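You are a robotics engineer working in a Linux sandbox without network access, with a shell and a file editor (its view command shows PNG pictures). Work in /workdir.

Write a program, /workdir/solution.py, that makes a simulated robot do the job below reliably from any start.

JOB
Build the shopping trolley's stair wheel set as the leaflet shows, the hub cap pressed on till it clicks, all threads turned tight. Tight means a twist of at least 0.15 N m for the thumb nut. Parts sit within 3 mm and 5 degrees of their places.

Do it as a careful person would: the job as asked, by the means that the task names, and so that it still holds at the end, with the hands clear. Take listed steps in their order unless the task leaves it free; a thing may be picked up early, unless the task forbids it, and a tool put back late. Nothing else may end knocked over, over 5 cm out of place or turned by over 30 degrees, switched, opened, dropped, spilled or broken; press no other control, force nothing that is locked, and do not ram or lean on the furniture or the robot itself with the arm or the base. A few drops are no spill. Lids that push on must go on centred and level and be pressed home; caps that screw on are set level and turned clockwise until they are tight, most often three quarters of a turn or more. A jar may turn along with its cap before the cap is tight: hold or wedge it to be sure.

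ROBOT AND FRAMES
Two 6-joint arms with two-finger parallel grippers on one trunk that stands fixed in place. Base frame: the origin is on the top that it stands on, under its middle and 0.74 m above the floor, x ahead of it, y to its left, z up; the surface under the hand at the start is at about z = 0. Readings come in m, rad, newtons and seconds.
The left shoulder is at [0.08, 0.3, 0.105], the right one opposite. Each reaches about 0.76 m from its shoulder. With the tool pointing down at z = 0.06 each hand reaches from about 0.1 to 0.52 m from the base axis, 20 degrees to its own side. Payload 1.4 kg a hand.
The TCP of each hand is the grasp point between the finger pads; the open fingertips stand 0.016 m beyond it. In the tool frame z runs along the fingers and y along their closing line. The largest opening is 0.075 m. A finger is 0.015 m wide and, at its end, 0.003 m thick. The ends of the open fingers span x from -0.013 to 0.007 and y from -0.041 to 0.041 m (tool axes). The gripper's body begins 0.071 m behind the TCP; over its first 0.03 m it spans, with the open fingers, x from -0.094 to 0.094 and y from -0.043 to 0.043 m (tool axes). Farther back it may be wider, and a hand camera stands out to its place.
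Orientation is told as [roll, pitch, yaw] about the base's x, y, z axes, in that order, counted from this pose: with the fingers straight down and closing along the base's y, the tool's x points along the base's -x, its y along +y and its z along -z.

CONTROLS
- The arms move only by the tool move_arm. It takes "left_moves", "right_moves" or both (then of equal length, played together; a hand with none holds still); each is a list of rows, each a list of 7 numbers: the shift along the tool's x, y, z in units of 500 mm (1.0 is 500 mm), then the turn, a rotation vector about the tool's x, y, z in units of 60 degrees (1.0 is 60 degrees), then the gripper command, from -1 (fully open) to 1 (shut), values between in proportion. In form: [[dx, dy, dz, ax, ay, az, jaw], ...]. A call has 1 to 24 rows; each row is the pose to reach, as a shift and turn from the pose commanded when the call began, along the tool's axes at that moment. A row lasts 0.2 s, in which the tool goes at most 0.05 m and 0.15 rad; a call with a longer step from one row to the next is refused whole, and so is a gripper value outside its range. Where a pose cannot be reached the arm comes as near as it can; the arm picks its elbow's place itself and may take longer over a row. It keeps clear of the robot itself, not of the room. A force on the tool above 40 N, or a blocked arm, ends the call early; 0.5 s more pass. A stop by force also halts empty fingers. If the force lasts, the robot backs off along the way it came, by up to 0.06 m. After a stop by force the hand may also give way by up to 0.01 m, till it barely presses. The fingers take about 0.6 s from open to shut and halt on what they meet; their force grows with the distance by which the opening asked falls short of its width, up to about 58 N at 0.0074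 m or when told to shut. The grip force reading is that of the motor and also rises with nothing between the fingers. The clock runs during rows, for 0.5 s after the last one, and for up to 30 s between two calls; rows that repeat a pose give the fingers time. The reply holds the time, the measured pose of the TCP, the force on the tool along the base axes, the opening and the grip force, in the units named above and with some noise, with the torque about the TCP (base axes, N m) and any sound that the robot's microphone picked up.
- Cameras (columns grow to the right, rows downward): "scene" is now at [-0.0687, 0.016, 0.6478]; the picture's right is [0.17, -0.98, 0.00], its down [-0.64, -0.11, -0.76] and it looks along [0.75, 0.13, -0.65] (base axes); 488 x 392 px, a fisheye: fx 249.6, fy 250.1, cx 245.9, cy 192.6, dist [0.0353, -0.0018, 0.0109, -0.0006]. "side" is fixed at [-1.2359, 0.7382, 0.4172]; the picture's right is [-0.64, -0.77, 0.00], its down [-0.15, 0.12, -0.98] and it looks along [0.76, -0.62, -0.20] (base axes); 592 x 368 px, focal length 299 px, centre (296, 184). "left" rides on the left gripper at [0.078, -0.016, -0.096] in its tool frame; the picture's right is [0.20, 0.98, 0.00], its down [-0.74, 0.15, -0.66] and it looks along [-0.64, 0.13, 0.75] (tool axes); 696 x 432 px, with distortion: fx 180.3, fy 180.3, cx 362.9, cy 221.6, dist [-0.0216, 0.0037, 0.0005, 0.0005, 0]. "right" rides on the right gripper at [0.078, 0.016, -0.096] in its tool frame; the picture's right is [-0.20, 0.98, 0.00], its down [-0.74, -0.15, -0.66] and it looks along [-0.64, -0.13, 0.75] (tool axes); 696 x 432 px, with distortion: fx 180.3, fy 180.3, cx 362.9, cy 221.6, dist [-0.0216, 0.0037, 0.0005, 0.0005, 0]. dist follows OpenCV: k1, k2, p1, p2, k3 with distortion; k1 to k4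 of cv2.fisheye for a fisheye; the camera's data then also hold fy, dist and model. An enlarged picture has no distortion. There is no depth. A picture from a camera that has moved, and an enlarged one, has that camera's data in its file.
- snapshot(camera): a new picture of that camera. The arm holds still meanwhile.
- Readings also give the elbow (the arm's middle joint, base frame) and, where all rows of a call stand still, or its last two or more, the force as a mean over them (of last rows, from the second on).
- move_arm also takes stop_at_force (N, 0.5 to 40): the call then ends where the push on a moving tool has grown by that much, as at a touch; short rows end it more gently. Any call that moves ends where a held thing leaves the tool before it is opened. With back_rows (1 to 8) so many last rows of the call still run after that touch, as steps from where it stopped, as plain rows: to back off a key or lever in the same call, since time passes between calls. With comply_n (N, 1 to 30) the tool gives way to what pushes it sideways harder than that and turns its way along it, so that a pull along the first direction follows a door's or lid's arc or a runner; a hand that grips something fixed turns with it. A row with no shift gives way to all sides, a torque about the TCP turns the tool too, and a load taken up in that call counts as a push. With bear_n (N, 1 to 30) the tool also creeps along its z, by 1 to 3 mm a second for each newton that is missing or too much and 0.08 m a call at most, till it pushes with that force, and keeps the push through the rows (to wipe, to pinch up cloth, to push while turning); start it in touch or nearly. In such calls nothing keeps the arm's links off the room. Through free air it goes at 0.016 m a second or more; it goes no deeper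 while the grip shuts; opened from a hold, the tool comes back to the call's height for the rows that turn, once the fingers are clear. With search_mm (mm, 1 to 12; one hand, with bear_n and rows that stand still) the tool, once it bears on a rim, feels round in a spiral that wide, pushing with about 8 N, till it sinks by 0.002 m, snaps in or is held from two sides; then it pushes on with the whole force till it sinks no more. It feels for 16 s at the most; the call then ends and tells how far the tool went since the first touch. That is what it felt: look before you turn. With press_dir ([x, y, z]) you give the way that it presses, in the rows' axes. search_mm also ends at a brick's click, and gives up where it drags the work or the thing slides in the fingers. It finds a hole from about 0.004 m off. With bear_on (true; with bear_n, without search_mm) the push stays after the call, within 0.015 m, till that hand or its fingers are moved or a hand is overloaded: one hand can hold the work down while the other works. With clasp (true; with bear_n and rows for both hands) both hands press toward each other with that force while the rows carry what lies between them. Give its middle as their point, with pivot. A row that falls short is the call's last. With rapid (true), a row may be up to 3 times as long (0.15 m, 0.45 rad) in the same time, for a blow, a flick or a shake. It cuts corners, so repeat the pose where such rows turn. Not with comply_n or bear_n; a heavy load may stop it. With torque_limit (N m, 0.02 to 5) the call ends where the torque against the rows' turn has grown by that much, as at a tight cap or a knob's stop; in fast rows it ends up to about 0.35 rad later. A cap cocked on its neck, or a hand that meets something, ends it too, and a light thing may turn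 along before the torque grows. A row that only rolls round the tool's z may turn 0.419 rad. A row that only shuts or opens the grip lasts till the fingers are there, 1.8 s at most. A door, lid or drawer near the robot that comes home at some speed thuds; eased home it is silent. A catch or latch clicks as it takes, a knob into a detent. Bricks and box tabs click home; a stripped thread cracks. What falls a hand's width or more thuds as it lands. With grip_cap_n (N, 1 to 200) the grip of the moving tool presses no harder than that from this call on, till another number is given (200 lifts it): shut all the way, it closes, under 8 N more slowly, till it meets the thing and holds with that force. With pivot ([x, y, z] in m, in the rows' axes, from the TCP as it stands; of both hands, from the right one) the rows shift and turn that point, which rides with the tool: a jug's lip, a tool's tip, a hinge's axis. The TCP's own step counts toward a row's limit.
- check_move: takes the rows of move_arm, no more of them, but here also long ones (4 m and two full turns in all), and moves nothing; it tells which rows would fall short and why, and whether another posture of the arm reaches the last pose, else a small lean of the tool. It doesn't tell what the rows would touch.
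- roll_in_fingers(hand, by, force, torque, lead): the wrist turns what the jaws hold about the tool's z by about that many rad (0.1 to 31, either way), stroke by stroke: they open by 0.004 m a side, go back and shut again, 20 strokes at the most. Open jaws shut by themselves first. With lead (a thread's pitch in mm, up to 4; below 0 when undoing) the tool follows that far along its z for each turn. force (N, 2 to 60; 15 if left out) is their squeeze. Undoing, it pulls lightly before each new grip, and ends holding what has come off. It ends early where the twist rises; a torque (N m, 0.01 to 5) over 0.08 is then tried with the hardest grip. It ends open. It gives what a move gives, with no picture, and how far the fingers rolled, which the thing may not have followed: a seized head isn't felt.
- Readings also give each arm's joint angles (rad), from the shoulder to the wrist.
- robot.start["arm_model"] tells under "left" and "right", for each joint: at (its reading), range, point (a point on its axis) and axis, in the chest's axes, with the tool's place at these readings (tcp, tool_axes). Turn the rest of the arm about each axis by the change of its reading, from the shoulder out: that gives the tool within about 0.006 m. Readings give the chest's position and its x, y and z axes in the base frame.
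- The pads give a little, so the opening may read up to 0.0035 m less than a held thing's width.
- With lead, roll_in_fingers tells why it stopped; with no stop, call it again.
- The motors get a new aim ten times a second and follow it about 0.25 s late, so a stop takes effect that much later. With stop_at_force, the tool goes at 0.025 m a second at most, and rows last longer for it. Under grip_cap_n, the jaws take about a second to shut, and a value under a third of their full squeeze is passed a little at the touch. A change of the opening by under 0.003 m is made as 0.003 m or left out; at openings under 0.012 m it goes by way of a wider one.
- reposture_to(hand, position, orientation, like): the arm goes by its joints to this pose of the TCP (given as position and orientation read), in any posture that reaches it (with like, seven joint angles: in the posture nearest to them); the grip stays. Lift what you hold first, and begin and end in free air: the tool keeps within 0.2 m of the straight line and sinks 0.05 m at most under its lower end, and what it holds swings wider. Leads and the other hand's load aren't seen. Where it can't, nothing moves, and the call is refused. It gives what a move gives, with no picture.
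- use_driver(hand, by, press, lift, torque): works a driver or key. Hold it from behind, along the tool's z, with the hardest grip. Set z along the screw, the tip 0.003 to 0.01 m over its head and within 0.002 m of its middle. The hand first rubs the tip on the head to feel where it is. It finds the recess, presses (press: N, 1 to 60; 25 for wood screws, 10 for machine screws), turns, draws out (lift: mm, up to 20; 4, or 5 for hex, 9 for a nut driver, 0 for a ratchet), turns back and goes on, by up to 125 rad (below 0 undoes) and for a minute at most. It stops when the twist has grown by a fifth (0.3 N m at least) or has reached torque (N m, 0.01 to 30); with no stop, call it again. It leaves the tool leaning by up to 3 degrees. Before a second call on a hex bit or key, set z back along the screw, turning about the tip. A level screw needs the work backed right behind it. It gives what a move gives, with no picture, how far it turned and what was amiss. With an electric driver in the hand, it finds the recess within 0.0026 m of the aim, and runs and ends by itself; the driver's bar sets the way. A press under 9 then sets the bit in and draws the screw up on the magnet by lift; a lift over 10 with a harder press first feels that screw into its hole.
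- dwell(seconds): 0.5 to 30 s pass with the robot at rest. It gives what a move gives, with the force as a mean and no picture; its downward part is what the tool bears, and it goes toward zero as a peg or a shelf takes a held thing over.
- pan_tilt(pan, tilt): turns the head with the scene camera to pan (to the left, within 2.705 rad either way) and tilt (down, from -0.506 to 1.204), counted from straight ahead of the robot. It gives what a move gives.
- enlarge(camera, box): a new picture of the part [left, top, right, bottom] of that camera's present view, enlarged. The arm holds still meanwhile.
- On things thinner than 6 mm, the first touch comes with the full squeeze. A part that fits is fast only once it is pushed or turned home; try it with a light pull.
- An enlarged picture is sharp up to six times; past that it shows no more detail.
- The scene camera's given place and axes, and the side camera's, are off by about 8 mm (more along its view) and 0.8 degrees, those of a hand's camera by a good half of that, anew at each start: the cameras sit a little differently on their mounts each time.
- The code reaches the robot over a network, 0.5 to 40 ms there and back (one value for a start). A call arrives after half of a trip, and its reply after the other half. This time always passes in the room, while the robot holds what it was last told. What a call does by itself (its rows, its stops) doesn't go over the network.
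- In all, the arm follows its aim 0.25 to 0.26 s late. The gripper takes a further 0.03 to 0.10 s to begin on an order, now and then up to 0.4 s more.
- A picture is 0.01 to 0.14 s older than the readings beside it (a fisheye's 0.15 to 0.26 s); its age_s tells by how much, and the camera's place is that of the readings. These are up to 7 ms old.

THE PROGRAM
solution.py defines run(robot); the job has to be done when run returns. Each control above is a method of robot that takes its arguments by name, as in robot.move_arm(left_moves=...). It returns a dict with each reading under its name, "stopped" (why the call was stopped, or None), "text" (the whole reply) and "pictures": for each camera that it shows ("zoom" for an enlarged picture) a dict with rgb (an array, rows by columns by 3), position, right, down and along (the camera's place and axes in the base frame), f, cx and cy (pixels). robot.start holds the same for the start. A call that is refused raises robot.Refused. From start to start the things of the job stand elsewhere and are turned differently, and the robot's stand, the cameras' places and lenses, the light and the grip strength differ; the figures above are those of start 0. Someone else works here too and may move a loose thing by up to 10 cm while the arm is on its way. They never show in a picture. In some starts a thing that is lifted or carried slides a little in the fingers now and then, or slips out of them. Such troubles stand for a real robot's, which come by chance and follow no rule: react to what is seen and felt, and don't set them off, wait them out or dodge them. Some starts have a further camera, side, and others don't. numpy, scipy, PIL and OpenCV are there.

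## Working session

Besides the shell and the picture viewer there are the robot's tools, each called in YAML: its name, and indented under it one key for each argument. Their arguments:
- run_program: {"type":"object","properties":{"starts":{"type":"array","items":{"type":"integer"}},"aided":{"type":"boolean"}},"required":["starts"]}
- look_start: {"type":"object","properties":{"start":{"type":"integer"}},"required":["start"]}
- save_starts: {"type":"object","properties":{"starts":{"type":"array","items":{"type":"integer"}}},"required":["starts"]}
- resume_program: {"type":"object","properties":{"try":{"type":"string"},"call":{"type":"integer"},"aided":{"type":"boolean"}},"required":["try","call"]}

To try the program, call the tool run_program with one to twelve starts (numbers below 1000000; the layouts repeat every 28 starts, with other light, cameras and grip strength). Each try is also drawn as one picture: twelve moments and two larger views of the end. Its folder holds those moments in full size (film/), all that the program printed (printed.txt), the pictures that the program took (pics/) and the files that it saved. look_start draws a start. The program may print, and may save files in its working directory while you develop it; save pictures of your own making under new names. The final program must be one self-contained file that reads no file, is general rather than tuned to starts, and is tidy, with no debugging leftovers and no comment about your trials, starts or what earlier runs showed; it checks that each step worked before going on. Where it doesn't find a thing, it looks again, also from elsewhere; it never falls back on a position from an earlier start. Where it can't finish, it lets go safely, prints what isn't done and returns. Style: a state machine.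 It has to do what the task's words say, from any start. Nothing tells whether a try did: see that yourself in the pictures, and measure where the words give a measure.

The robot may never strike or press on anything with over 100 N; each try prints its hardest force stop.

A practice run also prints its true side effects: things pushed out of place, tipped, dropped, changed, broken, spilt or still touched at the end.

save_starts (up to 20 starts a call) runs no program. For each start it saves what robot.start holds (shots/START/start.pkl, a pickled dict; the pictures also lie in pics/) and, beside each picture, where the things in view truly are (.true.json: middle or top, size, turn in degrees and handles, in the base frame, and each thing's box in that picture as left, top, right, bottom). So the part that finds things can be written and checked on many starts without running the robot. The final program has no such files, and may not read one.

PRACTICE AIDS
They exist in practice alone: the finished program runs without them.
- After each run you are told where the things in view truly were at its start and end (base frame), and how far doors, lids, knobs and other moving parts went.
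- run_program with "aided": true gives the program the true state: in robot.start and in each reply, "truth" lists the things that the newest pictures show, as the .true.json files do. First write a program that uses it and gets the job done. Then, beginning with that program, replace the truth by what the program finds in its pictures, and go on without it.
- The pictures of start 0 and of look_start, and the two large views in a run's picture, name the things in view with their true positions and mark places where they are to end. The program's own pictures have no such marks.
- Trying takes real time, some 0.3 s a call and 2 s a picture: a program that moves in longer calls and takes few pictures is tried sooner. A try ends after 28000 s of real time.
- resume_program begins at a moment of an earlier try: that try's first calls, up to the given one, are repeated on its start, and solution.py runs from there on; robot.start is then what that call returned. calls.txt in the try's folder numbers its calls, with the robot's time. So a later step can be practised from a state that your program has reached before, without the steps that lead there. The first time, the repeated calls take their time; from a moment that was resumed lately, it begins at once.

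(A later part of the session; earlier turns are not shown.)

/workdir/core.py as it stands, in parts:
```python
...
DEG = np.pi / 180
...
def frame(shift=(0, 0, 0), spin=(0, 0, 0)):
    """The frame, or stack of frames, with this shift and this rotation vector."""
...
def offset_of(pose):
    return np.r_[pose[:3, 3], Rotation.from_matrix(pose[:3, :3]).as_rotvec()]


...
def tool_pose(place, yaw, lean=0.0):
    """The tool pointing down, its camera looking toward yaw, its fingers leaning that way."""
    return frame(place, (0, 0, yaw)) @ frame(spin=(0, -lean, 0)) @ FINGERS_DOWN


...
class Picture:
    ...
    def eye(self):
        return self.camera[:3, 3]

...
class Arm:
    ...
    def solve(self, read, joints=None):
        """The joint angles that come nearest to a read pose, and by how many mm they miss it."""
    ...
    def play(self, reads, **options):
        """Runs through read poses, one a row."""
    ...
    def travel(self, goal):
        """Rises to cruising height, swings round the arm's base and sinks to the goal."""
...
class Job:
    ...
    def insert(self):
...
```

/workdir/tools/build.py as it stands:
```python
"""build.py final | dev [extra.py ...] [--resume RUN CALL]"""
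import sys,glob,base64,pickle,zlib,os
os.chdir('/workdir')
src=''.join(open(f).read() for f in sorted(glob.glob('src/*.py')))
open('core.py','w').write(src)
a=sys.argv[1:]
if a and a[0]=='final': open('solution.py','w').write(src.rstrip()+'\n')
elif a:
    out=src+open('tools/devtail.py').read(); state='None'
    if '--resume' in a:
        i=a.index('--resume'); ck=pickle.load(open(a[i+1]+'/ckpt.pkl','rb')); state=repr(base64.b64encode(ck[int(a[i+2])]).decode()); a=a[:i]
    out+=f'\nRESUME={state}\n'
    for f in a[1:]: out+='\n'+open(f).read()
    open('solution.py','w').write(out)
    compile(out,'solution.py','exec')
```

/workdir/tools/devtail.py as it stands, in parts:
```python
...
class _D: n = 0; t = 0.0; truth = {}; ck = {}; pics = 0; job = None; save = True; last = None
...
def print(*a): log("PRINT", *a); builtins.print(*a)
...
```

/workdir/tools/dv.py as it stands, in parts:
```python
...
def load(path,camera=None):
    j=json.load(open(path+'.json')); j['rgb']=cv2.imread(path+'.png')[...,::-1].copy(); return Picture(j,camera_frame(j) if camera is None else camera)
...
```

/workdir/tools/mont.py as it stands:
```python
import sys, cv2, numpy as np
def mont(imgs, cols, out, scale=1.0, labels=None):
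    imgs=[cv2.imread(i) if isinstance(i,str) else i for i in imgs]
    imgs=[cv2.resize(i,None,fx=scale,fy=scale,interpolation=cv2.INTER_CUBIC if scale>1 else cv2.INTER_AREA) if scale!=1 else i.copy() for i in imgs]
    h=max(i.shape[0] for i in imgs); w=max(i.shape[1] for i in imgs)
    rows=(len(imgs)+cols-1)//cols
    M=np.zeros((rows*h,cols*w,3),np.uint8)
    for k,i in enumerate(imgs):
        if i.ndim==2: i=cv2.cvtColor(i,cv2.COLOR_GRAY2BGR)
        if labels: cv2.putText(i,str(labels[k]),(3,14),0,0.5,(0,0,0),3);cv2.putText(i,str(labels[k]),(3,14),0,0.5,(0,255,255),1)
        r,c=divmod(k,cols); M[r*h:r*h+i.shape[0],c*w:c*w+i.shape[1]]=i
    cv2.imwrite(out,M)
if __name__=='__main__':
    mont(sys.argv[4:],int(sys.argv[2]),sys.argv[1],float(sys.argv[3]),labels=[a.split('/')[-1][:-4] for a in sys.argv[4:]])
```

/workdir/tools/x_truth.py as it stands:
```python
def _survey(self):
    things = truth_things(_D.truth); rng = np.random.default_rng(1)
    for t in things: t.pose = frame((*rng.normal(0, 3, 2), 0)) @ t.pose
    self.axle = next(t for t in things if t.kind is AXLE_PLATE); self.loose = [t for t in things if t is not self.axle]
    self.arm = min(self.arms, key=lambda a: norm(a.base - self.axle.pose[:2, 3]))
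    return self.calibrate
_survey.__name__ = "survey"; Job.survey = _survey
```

```bash
cd /workdir && grep -v "move_arm" runs/011_start0/dev.txt | cut -c1-170 | grep -v "fit .*sight_held" | awk '/insert \[/{last=$0; n++; if(n<=3||0) print; next} {if(last!=""&&n>3)print last; last="";n=0; print}' | sed -n '1,150p'
```

```text
[91 0s] STATE choose_part brass bush
[91 0s] STATE approach brass bush
[94 115s]   fit 1 sight<approach match 0.84 n 81 step [ 8.99  3.89  0.19 -0.09  0.17 -0.  ] sd [0.19 0.25 0.36 0.23 0.19 0.01]
[98 118s]   fit 2 sight<approach match 0.86 n 83 step [-0.84  0.45  0.16 -0.12 -0.05  0.  ] sd [0.18 0.28 0.34 0.24 0.19 0.01]
[98 118s] STATE grasp brass bush
[100 121s] grip lack [ 0.1  -0.34 -0.17 -0.06 -0.1   0.04]
[101 123s] held [  0.16  -1.05  40.64 -68.02 166.56   0.14]
[104 125s] held [   0.98   -0.35   40.62   67.98 -166.46   -0.38]
[104 125s] STATE bring brass bush
[106 130s]   fit 5 sight<bring match 0.77 n 405 step [ 0.69  0.81  0.37 -0.2   0.17 -0.  ] sd [0.08 0.06 0.14 0.08 0.09 0.05]
[106 130s]   fit 6 sight<bring match 0.87 n 257 step [ 0.06 -0.13 -0.17 -0.02 -0.08  0.01] sd [0.08 0.06 0.14 0.09 0.09 0.06]
[106 130s] STATE align brass bush
[114 137s]   fit 8 sight<align match 0.76 n 395 step [-0.55 -0.92  0.51 -0.24  0.26 -0.24] sd [0.07 0.05 0.12 0.08 0.08 0.05]
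[114 137s]   fit 9 sight<align match 0.91 n 258 step [ 0.01 -0.08 -0.06 -0.03 -0.03  0.01] sd [0.08 0.06 0.13 0.08 0.08 0.06]
[114 137s] align [-0.98  0.57 61.3  -0.07 -0.13  0.33]
[122 143s]   fit 11 sight<align match 0.76 n 388 step [ 0.11  0.56  0.52 -0.27  0.19  0.06] sd [0.08 0.05 0.13 0.08 0.08 0.05]
[122 143s]   fit 12 sight<align match 0.92 n 255 step [ 0.03 -0.1  -0.12 -0.02 -0.03  0.  ] sd [0.08 0.06 0.13 0.09 0.08 0.06]
[122 143s] align [-1.35 -1.35 61.24 -0.11  0.25 -0.04]
[125 145s]   fit 14 sight<align match 0.77 n 398 step [ 0.12 -0.27  0.34 -0.21  0.25 -0.15] sd [0.08 0.05 0.13 0.08 0.08 0.05]
[125 145s]   fit 15 sight<align match 0.92 n 262 step [ 0.02 -0.09 -0.16 -0.02 -0.01  0.01] sd [0.08 0.06 0.13 0.08 0.08 0.06]
[125 145s] align [-0.49 -0.15 62.03 -0.09  0.1   0.14]
[125 145s] STATE insert brass bush
[125 145s] insert [-0.49 -0.15 62.03 -0.09  0.1   0.14] lag -1.0689688826678747
[126 146s] insert [-0.8  -0.43 58.24 -0.13 -0.03 -0.04] lag -0.8689688826678719
[127 147s] insert [-0.89 -1.05 54.35 -0.1   0.1   0.13] lag -0.7689688826678776
[137 158s] insert [-0.67 -0.51  0.93  0.24 -0.13  0.24] lag 9.731031117332122
[138 158s] STATE release brass bush
[142 162s]   fit 17 sight<release match 0.74 n 431 step [-0.07  0.06  0.59 -0.19  0.18  0.05] sd [0.07 0.05 0.1  0.08 0.07 0.05]
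[142 162s]   fit 18 sight<release match 0.85 n 229 step [-0.02 -0.08  0.01 -0.06 -0.   -0.03] sd [0.08 0.07 0.11 0.09 0.08 0.06]
[142 162s]   TRUTH axle plate [0.265, 0.343, 0.032] yaw -99.0 tilt 0 [0.0, 0.064]
[142 162s]   TRUTH brass bush [0.309, 0.336, 0.028] yaw -160.0 tilt 0 [0.007, 0.049]
[142 162s]   TRUTH brass bush [0.228, 0.401, 0.028] yaw -108.0 tilt 0 [0.007, 0.049]
[142 162s]   TRUTH brass bush [0.134, 0.105, 0.033] yaw 166.0 tilt 0 [0.012, 0.054]
[142 162s] STATE choose_part brass bush
[142 162s] STATE approach brass bush
[145 168s]   fit 19 sight<approach match 0.89 n 85 step [ 5.78  5.2   0.13 -0.2   0.03  0.  ] sd [0.22 0.22 0.36 0.22 0.21 0.01]
[149 171s]   fit 20 sight<approach match 0.70 n 67 step [-0.89  0.67  0.22 -0.1   0.16 -0.  ] sd [0.2  0.25 0.34 0.23 0.2  0.01]
[149 171s] STATE grasp brass bush
[152 174s] grip lack [ 0.   -0.34 -0.33 -0.02 -0.13  0.12]
[153 176s] held [ -0.03  -0.93  40.16 -52.95 171.95  -0.16]
[156 178s] held [   0.58   -0.27   40.15   52.94 -171.92   -0.07]
[156 178s] STATE bring brass bush
[158 182s]   fit 23 sight<bring match 0.59 n 328 step [ 0.54  1.42 -0.49 -0.35  0.21  0.9 ] sd [0.11 0.12 0.16 0.1  0.11 0.08]
[158 182s]   fit 24 sight<bring match 0.55 n 129 step [ 0.18  0.28 -0.32 -0.09  0.17  0.22] sd [0.13 0.14 0.19 0.13 0.13 0.09]
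[158 182s] STATE align brass bush
[166 189s]   fit 26 sight<align match 0.64 n 317 step [-0.49 -0.22 -0.42 -0.27  0.24 -0.05] sd [0.1  0.11 0.15 0.1  0.11 0.08]
[166 189s]   fit 27 sight<align match 0.60 n 118 step [ 0.08  0.14 -0.23 -0.05  0.14  0.08] sd [0.12 0.14 0.17 0.13 0.13 0.09]
[166 189s] align [-0.02 -0.72 61.34 -0.32 -0.09  0.12]
[168 189s]   fit 29 sight<align match 0.63 n 311 step [-0.1  -0.17 -0.39 -0.3   0.25 -0.1 ] sd [0.1  0.11 0.15 0.1  0.11 0.08]
[168 189s]   fit 30 sight<align match 0.58 n 113 step [ 0.07  0.14 -0.23 -0.06  0.15  0.09] sd [0.13 0.15 0.18 0.13 0.13 0.1 ]
[168 189s] align [-0.02 -0.72 61.28 -0.29 -0.08  0.13]
[170 189s]   fit 32 sight<align match 0.64 n 317 step [-0.08 -0.15 -0.38 -0.29  0.24 -0.1 ] sd [0.1  0.11 0.15 0.1  0.11 0.08]
[170 189s]   fit 33 sight<align match 0.59 n 116 step [ 0.08  0.16 -0.25 -0.04  0.17  0.1 ] sd [0.13 0.14 0.18 0.13 0.13 0.1 ]
[170 189s] align [-0.04 -0.72 61.32 -0.31 -0.11  0.13]
[170 189s] STATE insert brass bush
[170 189s] insert [-0.04 -0.72 61.32 -0.31 -0.11  0.13] lag -1.1993201754812475
[171 191s] insert [ 0.82  0.13 58.36 -0.05 -0.42  0.12] lag -0.19932017548126169
[172 192s] insert [ 0.94  0.24 58.32  0.26 -0.84  0.12] lag 3.700679824518744
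[174 194s] insert [ 0.97  0.37 58.03  0.25 -0.84  0.11] lag 11.400679824518747
[175 194s] STATE release brass bush
[179 198s]   fit 35 sight<release match 0.56 n 361 step [-0.91 -1.68 -0.19 -0.07  0.34 -1.76] sd [0.09 0.08 0.15 0.08 0.07 0.05]
[179 198s]   fit 36 sight<release match 0.71 n 162 step [-0.03  0.02 -0.15  0.01  0.02  0.01] sd [0.1  0.11 0.18 0.09 0.08 0.06]
[179 198s]   TRUTH axle plate [0.265, 0.342, 0.032] yaw -99.0 tilt 0 [0.0, 0.064]
[179 198s]   TRUTH brass bush [0.309, 0.335, 0.028] yaw -161.0 tilt 0 [0.007, 0.049]
[179 198s]   TRUTH brass bush [0.228, 0.401, 0.028] yaw -108.0 tilt 0 [0.007, 0.049]
[179 198s]   TRUTH brass bush [0.231, 0.301, 0.029] yaw 165.0 tilt 28 [0.006, 0.051]
[179 198s] STATE choose_part brass bush
[179 198s] STATE approach wheel
[180 198s]   check: left hand would fall short: row 3 (row 3: the arm would meet the robot's body; short by 0.019 m and 0.0 rad; no clear posture reaches the last pose fr
[183 203s]   fit 37 sight<approach match 0.96 n 224 step [ 7.32 12.56  0.44  0.09 -0.15  0.  ] sd [0.17 0.11 0.17 0.19 0.19 0.01]
[186 205s]   fit 38 sight<approach match 0.88 n 198 step [ 0.27  0.95  0.55  0.05 -0.09  0.  ] sd [0.18 0.12 0.17 0.18 0.18 0.01]
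[186 205s] STATE grasp wheel
[193 212s] grip lack [-0.22 -0.3  -0.3  -0.01  0.02  0.04]
[194 214s] held [   0.94   -0.62   45.98 -179.82   -7.14    0.36]
[197 216s] held [   1.48   -0.3    46.02 -179.56   -7.13    0.94]
[197 216s] STATE bring wheel
[199 220s]   fit 41 sight<bring match 0.68 n 354 step [ 0.48 -0.34  0.24 -0.23  0.17 -0.09] sd [0.06 0.08 0.15 0.1  0.08 0.04]
[199 220s]   fit 42 sight<bring match 0.87 n 178 step [-0.15  0.06 -0.16  0.12  0.09 -0.04] sd [0.07 0.1  0.18 0.12 0.08 0.05]
[199 220s] STATE align wheel
[204 224s]   fit 44 sight<align match 0.66 n 342 step [-0.19  0.02  0.27 -0.22  0.21  0.05] sd [0.06 0.07 0.15 0.1  0.08 0.04]
[204 224s]   fit 45 sight<align match 0.88 n 175 step [-0.13  0.1  -0.18  0.11  0.1  -0.  ] sd [0.07 0.1  0.18 0.12 0.08 0.05]
[204 224s] align [ 0.4   0.19 61.63 -0.2  -0.09 -0.18]
[212 230s]   fit 47 sight<align match 0.69 n 361 step [ 0.08  0.11  0.29 -0.23  0.21  0.18] sd [0.06 0.07 0.15 0.1  0.07 0.04]
[212 230s]   fit 48 sight<align match 0.88 n 175 step [-0.13  0.09 -0.19  0.11  0.09 -0.01] sd [0.07 0.1  0.18 0.12 0.08 0.05]
[212 230s] align [-0.02  0.11 60.93 -0.21  0.03  0.07]
[212 230s] STATE insert wheel
[212 230s] insert [-0.02  0.11 60.93 -0.21  0.03  0.07] lag -2.6974543862976788
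[213 231s] insert [ 1.76  0.24 58.09 -0.14 -0.19  0.07] lag -1.497454386297676
[214 232s] insert [ 1.25 -0.23 54.71 -0.22 -0.08  0.14] lag -0.8974543862976816
[218 237s] insert [ 0.7   0.89 34.04 -0.33  1.1   0.07] lag 12.302545613702321
[219 237s] STATE release wheel
[223 241s]   fit 50 sight<release match 0.54 n 454 step [ 0.46 -0.16  0.37 -0.2   0.13 -0.11] sd [0.06 0.08 0.13 0.1  0.07 0.04]
[223 241s]   fit 51 sight<release match 0.77 n 182 step [-0.14  0.04 -0.11  0.14  0.11 -0.04] sd [0.07 0.1  0.17 0.11 0.08 0.05]
[223 241s]   TRUTH axle plate [0.265, 0.342, 0.032] yaw -99.0 tilt 0 [0.0, 0.064]
[223 241s]   TRUTH trolley wheel [0.308, 0.335, 0.061] yaw 91.0 tilt 1 [0.04, 0.082]
[223 241s]   TRUTH trolley wheel [0.229, 0.543, 0.02] yaw 179.0 tilt 0 [0.0, 0.04]
[223 241s]   TRUTH trolley wheel [0.454, 0.572, 0.02] yaw -164.0 tilt 0 [0.0, 0.04]
[223 241s] STATE choose_part wheel
[223 241s] STATE approach wheel
[226 244s]   fit 52 sight<approach match 0.99 n 229 step [11.24 10.01  0.46  0.12 -0.05 -0.  ] sd [0.16 0.13 0.18 0.19 0.19 0.01]
[229 247s]   fit 53 sight<approach match 0.94 n 209 step [ 0.88  0.96  0.54  0.04 -0.07 -0.  ] sd [0.17 0.11 0.17 0.18 0.17 0.01]
[229 247s] STATE grasp wheel
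[235 252s] grip lack [-0.01 -0.3   0.19 -0.03 -0.22 -0.16]
[236 254s] held [   0.41   -0.81   46.2  -172.05   52.12   -0.09]
[239 257s] held [   0.96   -0.11   46.02 -172.26   52.18    0.03]
[239 257s] STATE bring wheel
[241 259s]   fit 56 sight<bring match 0.52 n 344 step [ 0.88  0.27  0.77 -0.11  0.13 -0.02] sd [0.1  0.08 0.16 0.11 0.1  0.07]
[241 259s]   fit 57 sight<bring match 0.74 n 118 step [-0.07 -0.15 -0.2  -0.06 -0.03  0.05] sd [0.12 0.1  0.26 0.12 0.12 0.09]
[241 259s] STATE align wheel
[249 265s]   fit 59 sight<align match 0.53 n 345 step [-0.43  0.32  1.15 -0.09  0.13 -0.13] sd [0.1  0.07 0.15 0.1  0.09 0.06]
[249 265s]   fit 60 sight<align match 0.78 n 122 step [-0.29 -0.09 -0.09 -0.2  -0.09  0.33] sd [0.11 0.1  0.24 0.12 0.11 0.09]
[249 265s] align [-0.32  1.15 61.16  0.17 -0.13 -0.24]
[254 268s]   fit 62 sight<align match 0.53 n 348 step [ 0.22  0.56  1.12 -0.03  0.11 -0.23] sd [0.1  0.07 0.15 0.1  0.09 0.06]
[254 268s]   fit 63 sight<align match 0.72 n 111 step [-0.3  -0.06 -0.12 -0.19 -0.09  0.36] sd [0.12 0.1  0.25 0.12 0.11 0.09]
[254 268s] align [ 0.69  0.22 61.14 -0.07  0.15 -0.2 ]
[258 271s]   fit 65 sight<align match 0.53 n 349 step [ 0.17 -0.27  1.05 -0.2   0.17 -0.15] sd [0.09 0.07 0.15 0.1  0.09 0.06]
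[258 271s]   fit 66 sight<align match 0.76 n 120 step [-0.09 -0.05 -0.06 -0.1  -0.08  0.1 ] sd [0.12 0.1  0.24 0.11 0.11 0.09]
[258 271s] align [ 0.13 -0.41 61.81  0.01  0.07  0.11]
[258 271s] STATE insert wheel
[258 271s] insert [ 0.13 -0.41 61.81  0.01  0.07  0.11] lag -1.7703850489612307
[259 272s] insert [-1.05 -0.1  59.73  0.05  0.31  0.23] lag 0.12961495103877496
[260 273s] insert [-0.72  0.21 55.07  0.04  0.31  0.35] lag -0.5703850489612279
[263 277s] insert [-1.52  0.1  41.18  0.22  0.35  0.29] lag 9.52961495103878
[264 277s] STATE release wheel
[268 280s]   fit 68 sight<release match 0.55 n 536 step [ 0.91 -0.04  0.28 -0.05  0.12  1.26] sd [0.08 0.07 0.12 0.1  0.1  0.06]
[268 280s]   fit 69 sight<release match 0.51 n 97 step [-0.06 -0.12  0.07 -0.26  0.09 -0.58] sd [0.14 0.12 0.22 0.15 0.15 0.1 ]
[268 280s]   TRUTH axle plate [0.265, 0.342, 0.032] yaw -99.0 tilt 0 [0.0, 0.064]
[268 280s]   TRUTH trolley wheel [0.308, 0.335, 0.061] yaw 91.0 tilt 1 [0.04, 0.082]
[268 280s]   TRUTH trolley wheel [0.228, 0.4, 0.027] yaw 155.0 tilt 0 [0.007, 0.047]
[268 280s]   TRUTH trolley wheel [0.454, 0.572, 0.02] yaw -164.0 tilt 0 [0.0, 0.04]
[268 280s] STATE choose_part wheel
[268 280s] STATE approach wheel
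[271 285s]   fit 70 sight<approach match 0.96 n 219 step [16.48  8.8   1.62  0.33  0.04 -0.  ] sd [0.13 0.24 0.18 0.18 0.17 0.01]
[274 287s]   fit 71 sight<approach match 0.83 n 194 step [ 1.57 -0.17  1.18  0.19 -0.02 -0.  ] sd [0.13 0.2  0.15 0.15 0.15 0.01]
[274 287s] STATE grasp wheel
[281 294s] grip lack [ 0.03 -0.09  0.34  0.15  0.   -0.07]
[282 295s] held [ 10.07  -0.02  46.53 138.29 -98.57 -19.14]
[285 298s] held [ 10.07  -0.02  46.32 138.32 -98.61 -18.92]
[285 298s] STATE bring wheel
[287 302s]   fit 74 sight<bring match 0.31 n 131 step [ 7.49 -8.18 -0.12 -0.05  0.3  -4.7 ] sd [0.21 0.22 0.21 0.18 0.15 0.16]
[287 302s] STATE align wheel
[295 308s]   fit 76 sight<align match 0.26 n 111 step [-0.67 -1.65 -0.18  0.06 -0.09  0.73] sd [0.21 0.22 0.23 0.19 0.17 0.18]
[295 308s] align [ 0.56  1.24 61.02  2.04  1.09  0.25]
[301 312s]   fit 78 sight<align match 0.25 n 106 step [ 1.51 -1.44  0.1   0.12 -0.04 -0.79] sd [0.22 0.23 0.22 0.19 0.17 0.19]
[301 312s] align [ 0.62 -0.32 61.47 -0.33 -0.02 -0.07]
[303 312s]   fit 80 sight<align match 0.26 n 111 step [ 1.77 -0.97 -0.12 -0.01 -0.05 -0.93] sd [0.22 0.23 0.23 0.19 0.17 0.19]
[303 312s] align [ 0.65 -0.37 61.51 -0.35 -0.03 -0.07]
[303 312s] STATE insert wheel
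[303 312s] insert [ 0.65 -0.37 61.51 -0.35 -0.03 -0.07] lag -2.781762497780008
[304 314s] insert [-0.97  0.39 60.76 -0.18  0.08 -0.06] lag 0.4182375022199949
```

View /workdir/runs/011_start0/film.png

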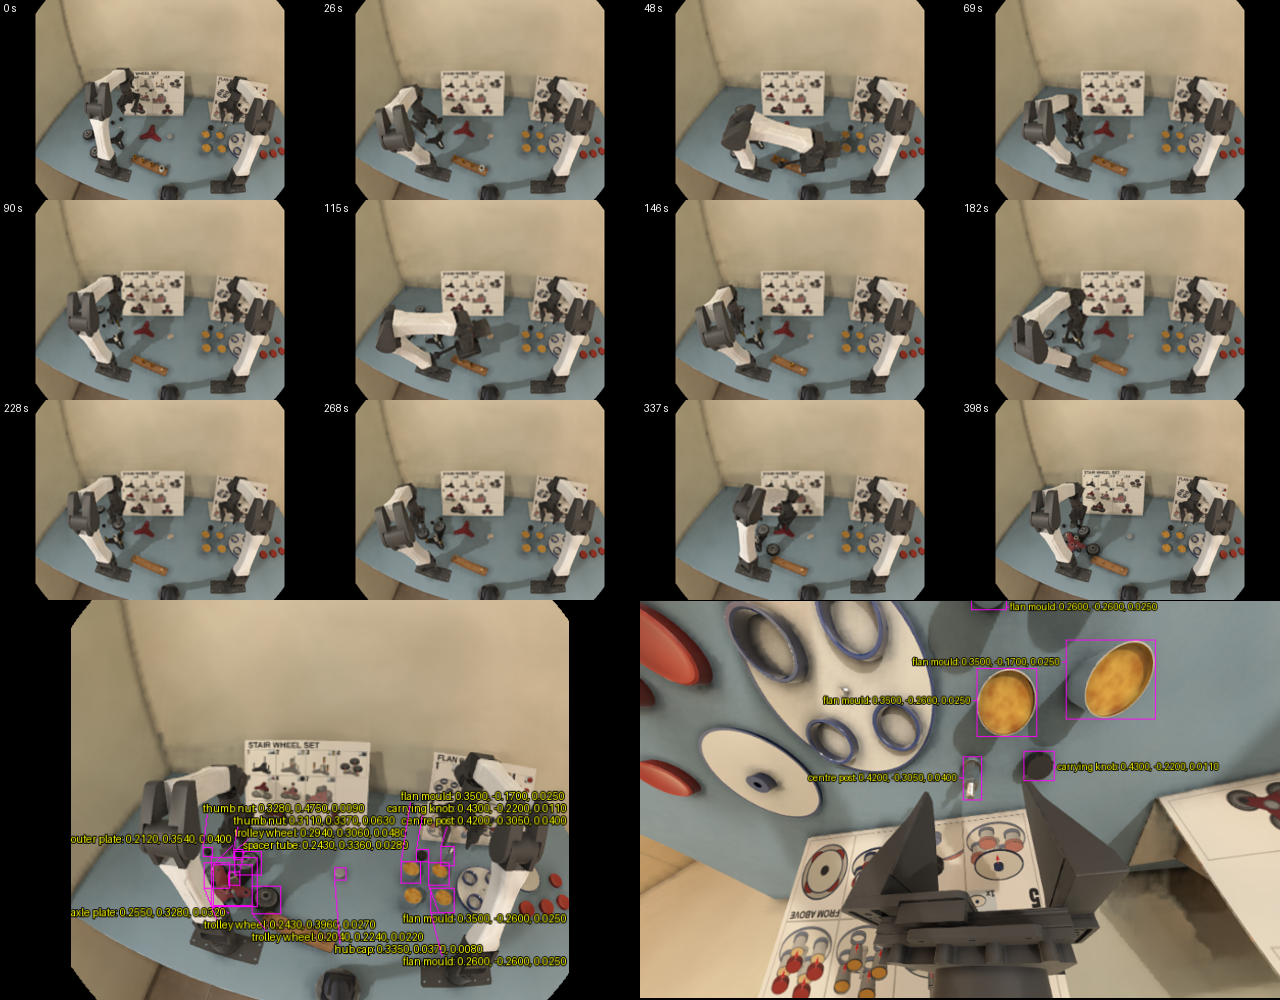

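```bash
cd /workdir && R=runs/011_start0; python3 tools/mont.py view/a.png 3 0.75 $R/fit023* $R/fit025* $R/fit027* $R/fit038* $R/fit043* $R/fit044* $R/fit049* $R/fit050* $R/fit071*; cat > /tmp/x2.py <<'E'
REC=[]
def calibrate(self):
    arm=self.arm
    for place,yaw in (((310,337,150),0.15),((220,300,150),0.0)):
        arm.travel(tool_pose((place[0],place[1],135),yaw,0.1)); a0=arm.aim
        def go(d,rows=2,tag=''):
            aim=frame(d)@arm.aim; prev=arm.aim
            arm.play([aim]*rows); REC.append((tag,arm.aim,arm.read,arm.joints,arm.solve(arm.aim,arm.joints)[0],_D.t))
        for k in range(3): go((0,0,0),1,'rest')
        for ax in (1,0,2):
            for sgn,n in ((1,5),(-1,10),(1,5)):
                for k in range(n): go(np.eye(3)[ax]*sgn*0.6,1,'xyz'[ax])
        for k in range(8): go((0,0,-2.5),1,'down')
        for k in range(3): go((0,0,0),5,'rest')
    pickle.dump(REC,open('rec.pkl','wb'))
Job.calibrate=calibrate
E
python3 tools/build.py dev tools/x_truth.py /tmp/x2.py
```

```text
(no output)
```

run_program:
  starts: [0,31]
  aided: true

```text
start 0: the program ran to its end; ended at 114 s after 150 calls; force stops 0; side effects: none; picture: runs/012_start0/film.png
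truly, at the start (base frame, m): axle plate middle [0.265, 0.342, 0.032], turned -99.0 degrees; spacer tube middle [0.121, 0.052, 0.033], turned 166.0 degrees; brass bush middle [0.157, 0.197, 0.033], turned 166.0 degrees; trolley wheel middle [0.134, 0.43, 0.02], turned 164.0 degrees; brass bush middle [0.145, 0.151, 0.033], turned 166.0 degrees; trolley wheel middle [0.229, 0.543, 0.02], turned 179.0 degrees; brass bush middle [0.134, 0.104, 0.033], turned 166.0 degrees; trolley wheel middle [0.454, 0.572, 0.02], turned -164.0 degrees; outer plate middle [0.349, 0.152, 0.01], turned -88.0 degrees; thumb nut middle [0.409, 0.379, 0.009], turned -166.0 degrees; thumb nut middle [0.368, 0.426, 0.009], turned -178.0 degrees; thumb nut middle [0.328, 0.475, 0.009], turned 157.0 degrees; hub cap middle [0.335, 0.037, 0.008], turned -156.0 degrees; centre post middle [0.42, -0.305, 0.04], turned 180.0 degrees; flan mould middle [0.35, -0.26, 0.025], turned 180.0 degrees; carrying knob middle [0.43, -0.22, 0.011], turned -180.0 degrees
truly, at the end (base frame, m): axle plate middle [0.265, 0.342, 0.032], turned -99.0 degrees; spacer tube middle [0.121, 0.052, 0.033], turned 166.0 degrees; brass bush middle [0.157, 0.197, 0.033], turned 166.0 degrees; trolley wheel middle [0.134, 0.43, 0.02], turned 164.0 degrees; brass bush middle [0.145, 0.151, 0.033], turned 166.0 degrees; trolley wheel middle [0.229, 0.543, 0.02], turned 179.0 degrees; brass bush middle [0.134, 0.104, 0.033], turned 166.0 degrees; trolley wheel middle [0.454, 0.572, 0.02], turned -164.0 degrees; outer plate middle [0.349, 0.152, 0.01], turned -88.0 degrees; thumb nut middle [0.409, 0.379, 0.009], turned -166.0 degrees; thumb nut middle [0.368, 0.426, 0.009], turned -178.0 degrees; thumb nut middle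 [0.328, 0.475, 0.009], turned 157.0 degrees; hub cap middle [0.335, 0.037, 0.008], turned -156.0 degrees; centre post middle [0.42, -0.305, 0.04], turned 180.0 degrees; flan mould middle [0.35, -0.26, 0.025], turned 180.0 degrees; carrying knob middle [0.43, -0.22, 0.011], turned -180.0 degrees

start 31: the program ran to its end; ended at 114 s after 150 calls; force stops 0; side effects: none; picture: runs/012_start31/film.png
truly, at the start (base frame, m): axle plate middle [0.329, 0.292, 0.032], turned -99.0 degrees; spacer tube middle [0.094, 0.023, 0.033], turned 145.0 degrees; brass bush middle [0.18, 0.146, 0.033], turned 145.0 degrees; trolley wheel middle [0.155, 0.465, 0.02], turned 158.0 degrees; brass bush middle [0.153, 0.107, 0.033], turned 145.0 degrees; trolley wheel middle [0.181, 0.614, 0.02], turned -175.0 degrees; brass bush middle [0.125, 0.068, 0.033], turned 145.0 degrees; trolley wheel middle [0.281, 0.448, 0.02], turned -175.0 degrees; outer plate middle [0.321, 0.112, 0.01], turned -112.0 degrees; thumb nut middle [0.366, 0.484, 0.009], turned 171.0 degrees; thumb nut middle [0.364, 0.398, 0.009], turned -175.0 degrees; thumb nut middle [0.421, 0.401, 0.009], turned -151.0 degrees; hub cap middle [0.446, 0.087, 0.008], turned -150.0 degrees; centre post middle [0.42, -0.305, 0.04], turned 180.0 degrees; flan mould middle [0.35, -0.26, 0.025], turned 180.0 degrees; carrying knob middle [0.43, -0.22, 0.011], turned -180.0 degrees
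truly, at the end (base frame, m): axle plate middle [0.329, 0.292, 0.032], turned -99.0 degrees; spacer tube middle [0.094, 0.023, 0.033], turned 145.0 degrees; brass bush middle [0.18, 0.146, 0.033], turned 145.0 degrees; trolley wheel middle [0.155, 0.465, 0.02], turned 158.0 degrees; brass bush middle [0.153, 0.107, 0.033], turned 145.0 degrees; trolley wheel middle [0.181, 0.614, 0.02], turned -175.0 degrees; brass bush middle [0.125, 0.068, 0.033], turned 145.0 degrees; trolley wheel middle [0.281, 0.448, 0.02], turned -175.0 degrees; outer plate middle [0.321, 0.112, 0.01], turned -112.0 degrees; thumb nut middle [0.366, 0.484, 0.009], turned 171.0 degrees; thumb nut middle [0.364, 0.398, 0.009], turned -175.0 degrees; thumb nut middle [0.421, 0.401, 0.009], turned -151.0 degrees; hub cap middle [0.446, 0.087, 0.008], turned -150.0 degrees; centre post middle [0.42, -0.305, 0.04], turned 180.0 degrees; flan mould middle [0.35, -0.26, 0.025], turned 180.0 degrees; carrying knob middle [0.43, -0.22, 0.011], turned -180.0 degrees
```

View /workdir/view/a.png

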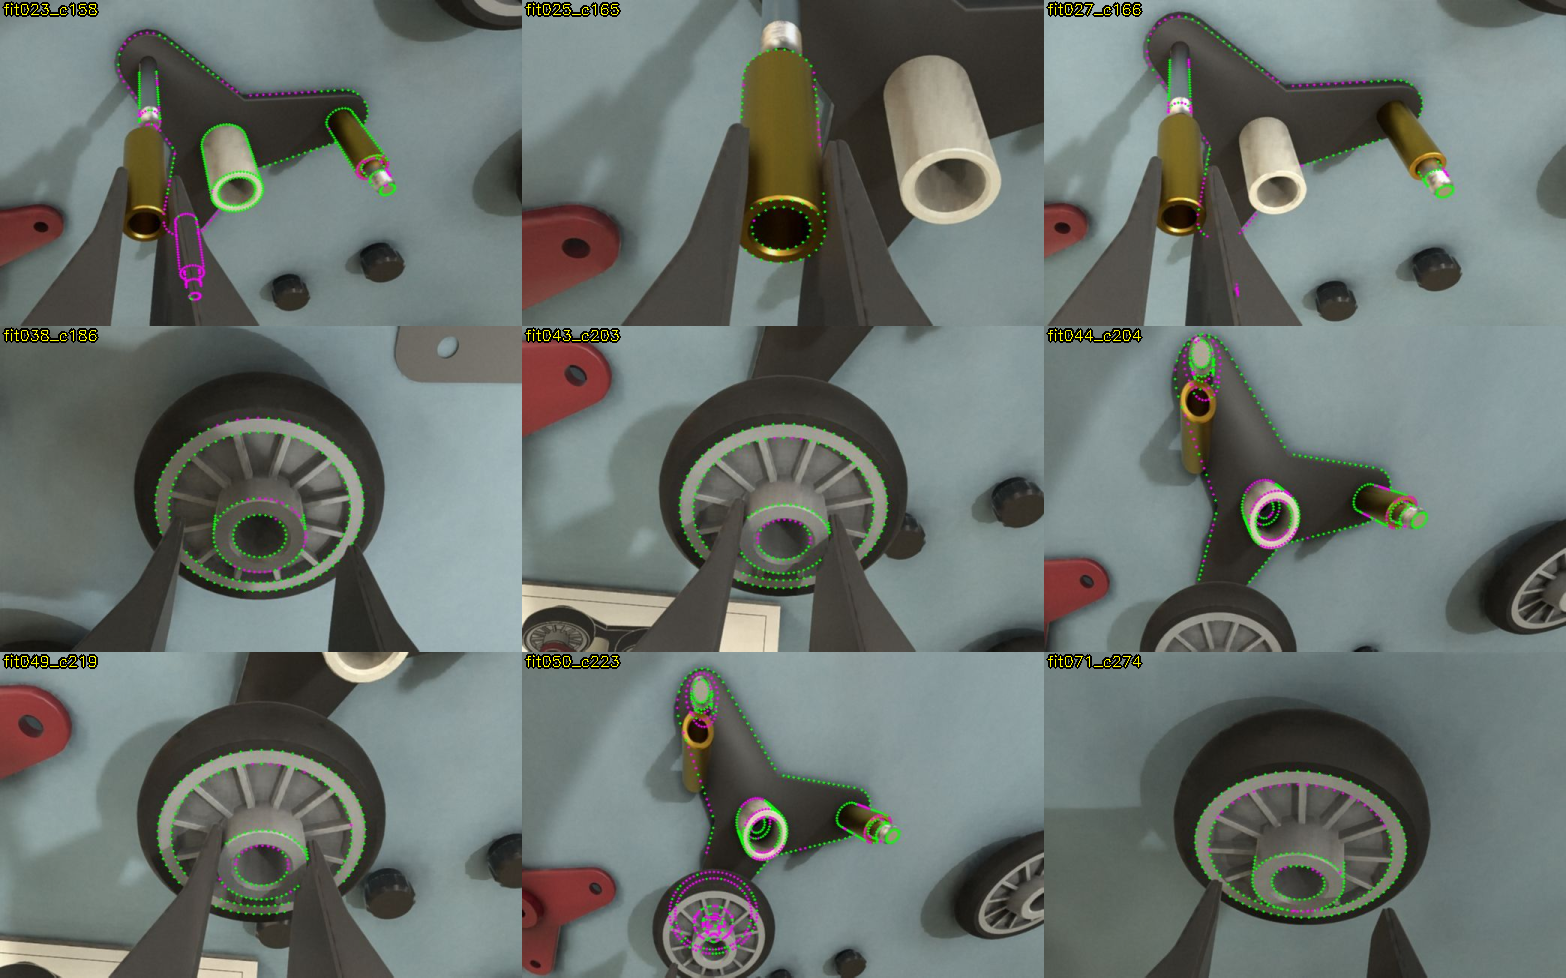

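```bash
cd /workdir && python3 -c "import matplotlib; print(matplotlib.__version__)"; cat > /tmp/t14.py <<'E'
import sys; sys.path.insert(0,'/workdir/tools')
from dv import *
R=pickle.load(open('runs/012_start0/rec.pkl','rb'))
a0=R[0][1]
for tag,aim,read,q,qa,t in R[:74]:
    print(tag.ljust(4),aim[:3,3]-a0[:3,3],read[:3,3]-a0[:3,3],'lag',(read-aim)[:3,3],'rot',offset_of(read@inv(aim))[3:]/DEG)
E
python3 /tmp/t14.py
```

```text
rest [0. 0. 0.] [ 2.72 -1.   -1.66] lag [ 2.72 -1.   -1.66] rot [-0.15  0.12 -0.06]
rest [0. 0. 0.] [ 2.72 -1.   -1.66] lag [ 2.72 -1.   -1.66] rot [-0.15  0.12 -0.06]
rest [0. 0. 0.] [ 2.72 -1.   -1.66] lag [ 2.72 -1.   -1.66] rot [-0.15  0.12 -0.06]
y    [0.  0.6 0. ] [ 2.72 -0.9  -1.66] lag [ 2.72 -1.5  -1.66] rot [-0.15  0.12 -0.06]
y    [0.  1.2 0. ] [ 1.92  0.7  -1.16] lag [ 1.92 -0.5  -1.16] rot [-0.13 -0.05 -0.11]
y    [0.  1.8 0. ] [ 1.82  1.6  -1.26] lag [ 1.82 -0.2  -1.26] rot [-0.14  0.01 -0.11]
y    [0.  2.4 0. ] [ 1.72  2.8  -1.16] lag [ 1.72  0.4  -1.16] rot [-0.14  0.01 -0.11]
y    [0. 3. 0.] [ 1.52  2.9  -1.16] lag [ 1.52 -0.1  -1.16] rot [-0.14  0.01  0.  ]
y    [0.  2.4 0. ] [ 1.52  2.5  -1.16] lag [ 1.52  0.1  -1.16] rot [-0.14  0.01 -0.11]
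y    [0.  1.8 0. ] [ 1.22  1.9  -0.66] lag [ 1.22  0.1  -0.66] rot [-0.12 -0.11 -0.11]
y    [0.  1.2 0. ] [ 1.12  1.5  -0.56] lag [ 1.12  0.3  -0.56] rot [-0.15  0.06 -0.11]
y    [0.  0.6 0. ] [ 1.12  1.5  -0.56] lag [ 1.12  0.9  -0.56] rot [-0.15  0.06 -0.11]
y    [0. 0. 0.] [ 1.12  0.9  -0.86] lag [ 1.12  0.9  -0.86] rot [-0.15  0.06 -0.11]
y    [ 0.  -0.6  0. ] [ 0.02  0.6  -1.06] lag [ 0.02  1.2  -1.06] rot [-0.15  0.06 -0.11]
y    [ 0.  -1.2  0. ] [ 0.12 -0.8  -0.86] lag [ 0.12  0.4  -0.86] rot [-0.15  0.12 -0.11]
y    [ 0.  -1.8  0. ] [ 0.12 -1.4  -1.26] lag [ 0.12  0.4  -1.26] rot [-0.15  0.12 -0.11]
y    [ 0.  -2.4  0. ] [ 0.02 -1.4  -1.16] lag [ 0.02  1.   -1.16] rot [-0.15  0.12 -0.11]
y    [ 0. -3.  0.] [ 0.22 -2.5  -1.16] lag [ 0.22  0.5  -1.16] rot [-0.15  0.12 -0.11]
y    [ 0.  -2.4  0. ] [ 0.22 -2.5  -1.16] lag [ 0.22 -0.1  -1.16] rot [-0.15  0.12 -0.11]
y    [ 0.  -1.8  0. ] [-0.38 -1.9  -0.76] lag [-0.38 -0.1  -0.76] rot [-0.19  0.35  0.  ]
y    [ 0.  -1.2  0. ] [-0.48 -1.6  -0.76] lag [-0.48 -0.4  -0.76] rot [-0.19  0.35  0.  ]
y    [ 0.  -0.6  0. ] [-0.78 -0.5  -1.26] lag [-0.78  0.1  -1.26] rot [-0.17  0.23  0.  ]
y    [0. 0. 0.] [-0.68 -0.5  -1.26] lag [-0.68 -0.5  -1.26] rot [-0.19  0.35  0.  ]
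x    [0.6 0.  0. ] [-0.68 -0.5  -1.26] lag [-1.28 -0.5  -1.26] rot [-0.17  0.23  0.  ]
x    [1.2 0.  0. ] [ 0.02 -0.5  -0.76] lag [-1.18 -0.5  -0.76] rot [-0.15  0.12  0.  ]
x    [1.8 0.  0. ] [ 0.12 -0.4  -0.96] lag [-1.68 -0.4  -0.96] rot [-0.17  0.23  0.06]
x    [2.4 0.  0. ] [ 1.42 -0.4  -0.26] lag [-0.98 -0.4  -0.26] rot [-0.15  0.12  0.  ]
x    [3. 0. 0.] [ 1.42 -0.4  -0.26] lag [-1.58 -0.4  -0.26] rot [-0.15  0.12  0.  ]
x    [2.4 0.  0. ] [ 1.42 -0.4  -0.26] lag [-0.98 -0.4  -0.26] rot [-0.15  0.12  0.  ]
x    [1.8 0.  0. ] [ 1.42 -0.4  -0.26] lag [-0.38 -0.4  -0.26] rot [-0.15  0.12  0.  ]
x    [1.2 0.  0. ] [ 1.92 -0.4  -0.36] lag [ 0.72 -0.4  -0.36] rot [-0.12 -0.11 -0.11]
x    [0.6 0.  0. ] [ 1.22  0.1  -1.26] lag [ 0.62  0.1  -1.26] rot [-0.15  0.12  0.  ]
x    [0. 0. 0.] [ 1.22  0.   -1.26] lag [ 1.22  0.   -1.26] rot [-0.17  0.23  0.  ]
x    [-0.6  0.   0. ] [ 1.02  0.1  -0.76] lag [ 1.62  0.1  -0.76] rot [-0.15  0.12  0.  ]
x    [-1.2  0.   0. ] [ 1.02  0.1  -0.76] lag [ 2.22  0.1  -0.76] rot [-0.15  0.12  0.  ]
x    [-1.8  0.   0. ] [ 0.72 -0.3  -1.06] lag [ 2.52 -0.3  -1.06] rot [-0.15  0.12 -0.06]
x    [-2.4  0.   0. ] [-1.28 -0.5  -1.26] lag [ 1.12 -0.5  -1.26] rot [-0.15  0.12  0.  ]
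x    [-3.  0.  0.] [-2.08 -0.5  -1.36] lag [ 0.92 -0.5  -1.36] rot [-0.16  0.18  0.  ]
x    [-2.4  0.   0. ] [-1.98 -0.8  -1.36] lag [ 0.42 -0.8  -1.36] rot [-0.16  0.18 -0.11]
x    [-1.8  0.   0. ] [-2.08 -0.8  -1.36] lag [-0.28 -0.8  -1.36] rot [-0.16  0.18 -0.11]
x    [-1.2  0.   0. ] [-1.98 -0.9  -1.26] lag [-0.78 -0.9  -1.26] rot [-0.16  0.18 -0.11]
x    [-0.6  0.   0. ] [-1.18 -0.7  -1.06] lag [-0.58 -0.7  -1.06] rot [-0.14  0.01 -0.11]
x    [0. 0. 0.] [-0.68 -0.7  -1.16] lag [-0.68 -0.7  -1.16] rot [-0.15  0.12 -0.11]
z    [0.  0.  0.6] [ 0.32 -0.7  -0.26] lag [ 0.32 -0.7  -0.86] rot [-0.12 -0.11 -0.11]
z    [0.  0.  1.2] [ 0.72 -0.8   0.54] lag [ 0.72 -0.8  -0.66] rot [-0.12 -0.11 -0.11]
z    [0.  0.  1.8] [ 0.72 -0.8   0.54] lag [ 0.72 -0.8  -1.26] rot [-0.11 -0.16 -0.11]
z    [0.  0.  2.4] [ 0.02 -0.8   1.04] lag [ 0.02 -0.8  -1.36] rot [-0.14  0.01 -0.11]
z    [0. 0. 3.] [ 0.02 -1.    1.74] lag [ 0.02 -1.   -1.26] rot [-0.15  0.12 -0.11]
z    [0.  0.  2.4] [ 0.22 -1.    1.84] lag [ 0.22 -1.   -0.56] rot [-0.14  0.01 -0.11]
z    [0.  0.  1.8] [ 0.22 -1.    1.84] lag [ 0.22 -1.    0.04] rot [-0.14  0.01 -0.11]
z    [0.  0.  1.2] [ 0.22 -0.5   1.34] lag [ 0.22 -0.5   0.14] rot [-0.14  0.01 -0.11]
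z    [0.  0.  0.6] [ 0.22 -0.5   1.34] lag [ 0.22 -0.5   0.74] rot [-0.14  0.01  0.  ]
z    [0. 0. 0.] [ 0.22 -0.5   1.34] lag [ 0.22 -0.5   1.34] rot [-0.14  0.01  0.  ]
z    [ 0.   0.  -0.6] [ 0.02 -0.7   1.14] lag [ 0.02 -0.7   1.74] rot [-0.14  0.01 -0.11]
z    [ 0.   0.  -1.2] [-0.08  0.   -0.26] lag [-0.08  0.    0.94] rot [-0.14  0.01  0.  ]
z    [ 0.   0.  -1.8] [-0.08 -0.4  -0.36] lag [-0.08 -0.4   1.44] rot [-0.14  0.01 -0.11]
z    [ 0.   0.  -2.4] [-1.18 -0.3  -2.36] lag [-1.18 -0.3   0.04] rot [-0.17  0.23  0.  ]
z    [ 0.  0. -3.] [-0.98 -0.6  -3.46] lag [-0.98 -0.6  -0.46] rot [-0.17  0.23 -0.06]
z    [ 0.   0.  -2.4] [-0.98 -0.2  -3.46] lag [-0.98 -0.2  -1.06] rot [-0.17  0.23  0.  ]
z    [ 0.   0.  -1.8] [-0.88 -0.5  -3.36] lag [-0.88 -0.5  -1.56] rot [-0.17  0.23 -0.06]
z    [ 0.   0.  -1.2] [-0.48 -0.6  -2.66] lag [-0.48 -0.6  -1.46] rot [-0.15  0.12 -0.11]
z    [ 0.   0.  -0.6] [-1.18 -0.8  -2.46] lag [-1.18 -0.8  -1.86] rot [-0.17  0.23 -0.11]
z    [0. 0. 0.] [-0.58 -0.8  -1.96] lag [-0.58 -0.8  -1.96] rot [-0.15  0.12 -0.11]
down [ 0.   0.  -2.5] [ 0.12 -0.8  -2.56] lag [ 0.12 -0.8  -0.06] rot [-0.13 -0.05 -0.11]
down [ 0.  0. -5.] [-0.18  0.   -4.76] lag [-0.18  0.    0.24] rot [-0.14  0.01  0.  ]
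down [ 0.   0.  -7.5] [-0.38 -0.7  -6.26] lag [-0.38 -0.7   1.24] rot [-0.14  0.01 -0.11]
down [  0.   0. -10.] [ 0.42  0.   -9.06] lag [0.42 0.   0.94] rot [-0.12 -0.11  0.  ]
down [  0.    0.  -12.5] [ -0.08   0.1  -11.06] lag [-0.08  0.1   1.44] rot [-0.12 -0.11  0.  ]
down [  0.   0. -15.] [  0.22  -0.3  -12.76] lag [ 0.22 -0.3   2.24] rot [-0.12 -0.11 -0.06]
down [  0.    0.  -17.5] [  0.42  -0.7  -15.56] lag [ 0.42 -0.7   1.94] rot [-0.11 -0.16 -0.17]
down [  0.   0. -20.] [  0.12  -0.1  -18.16] lag [ 0.12 -0.1   1.84] rot [-0.11 -0.16 -0.11]
rest [  0.   0. -20.] [  0.02  -0.1  -18.16] lag [ 0.02 -0.1   1.84] rot [-0.11 -0.16 -0.11]
rest [  0.   0. -20.] [  0.02  -0.1  -18.26] lag [ 0.02 -0.1   1.74] rot [-0.11 -0.16 -0.11]
rest [  0.   0. -20.] [  0.02  -0.1  -18.26] lag [ 0.02 -0.1   1.74] rot [-0.11 -0.16 -0.11]Traceback (most recent call last):
  File "<string>", line 1, in <module>
    import matplotlib; print(matplotlib.__version__)
    ^^^^^^^^^^^^^^^^^
ModuleNotFoundError: No module named 'matplotlib'
```

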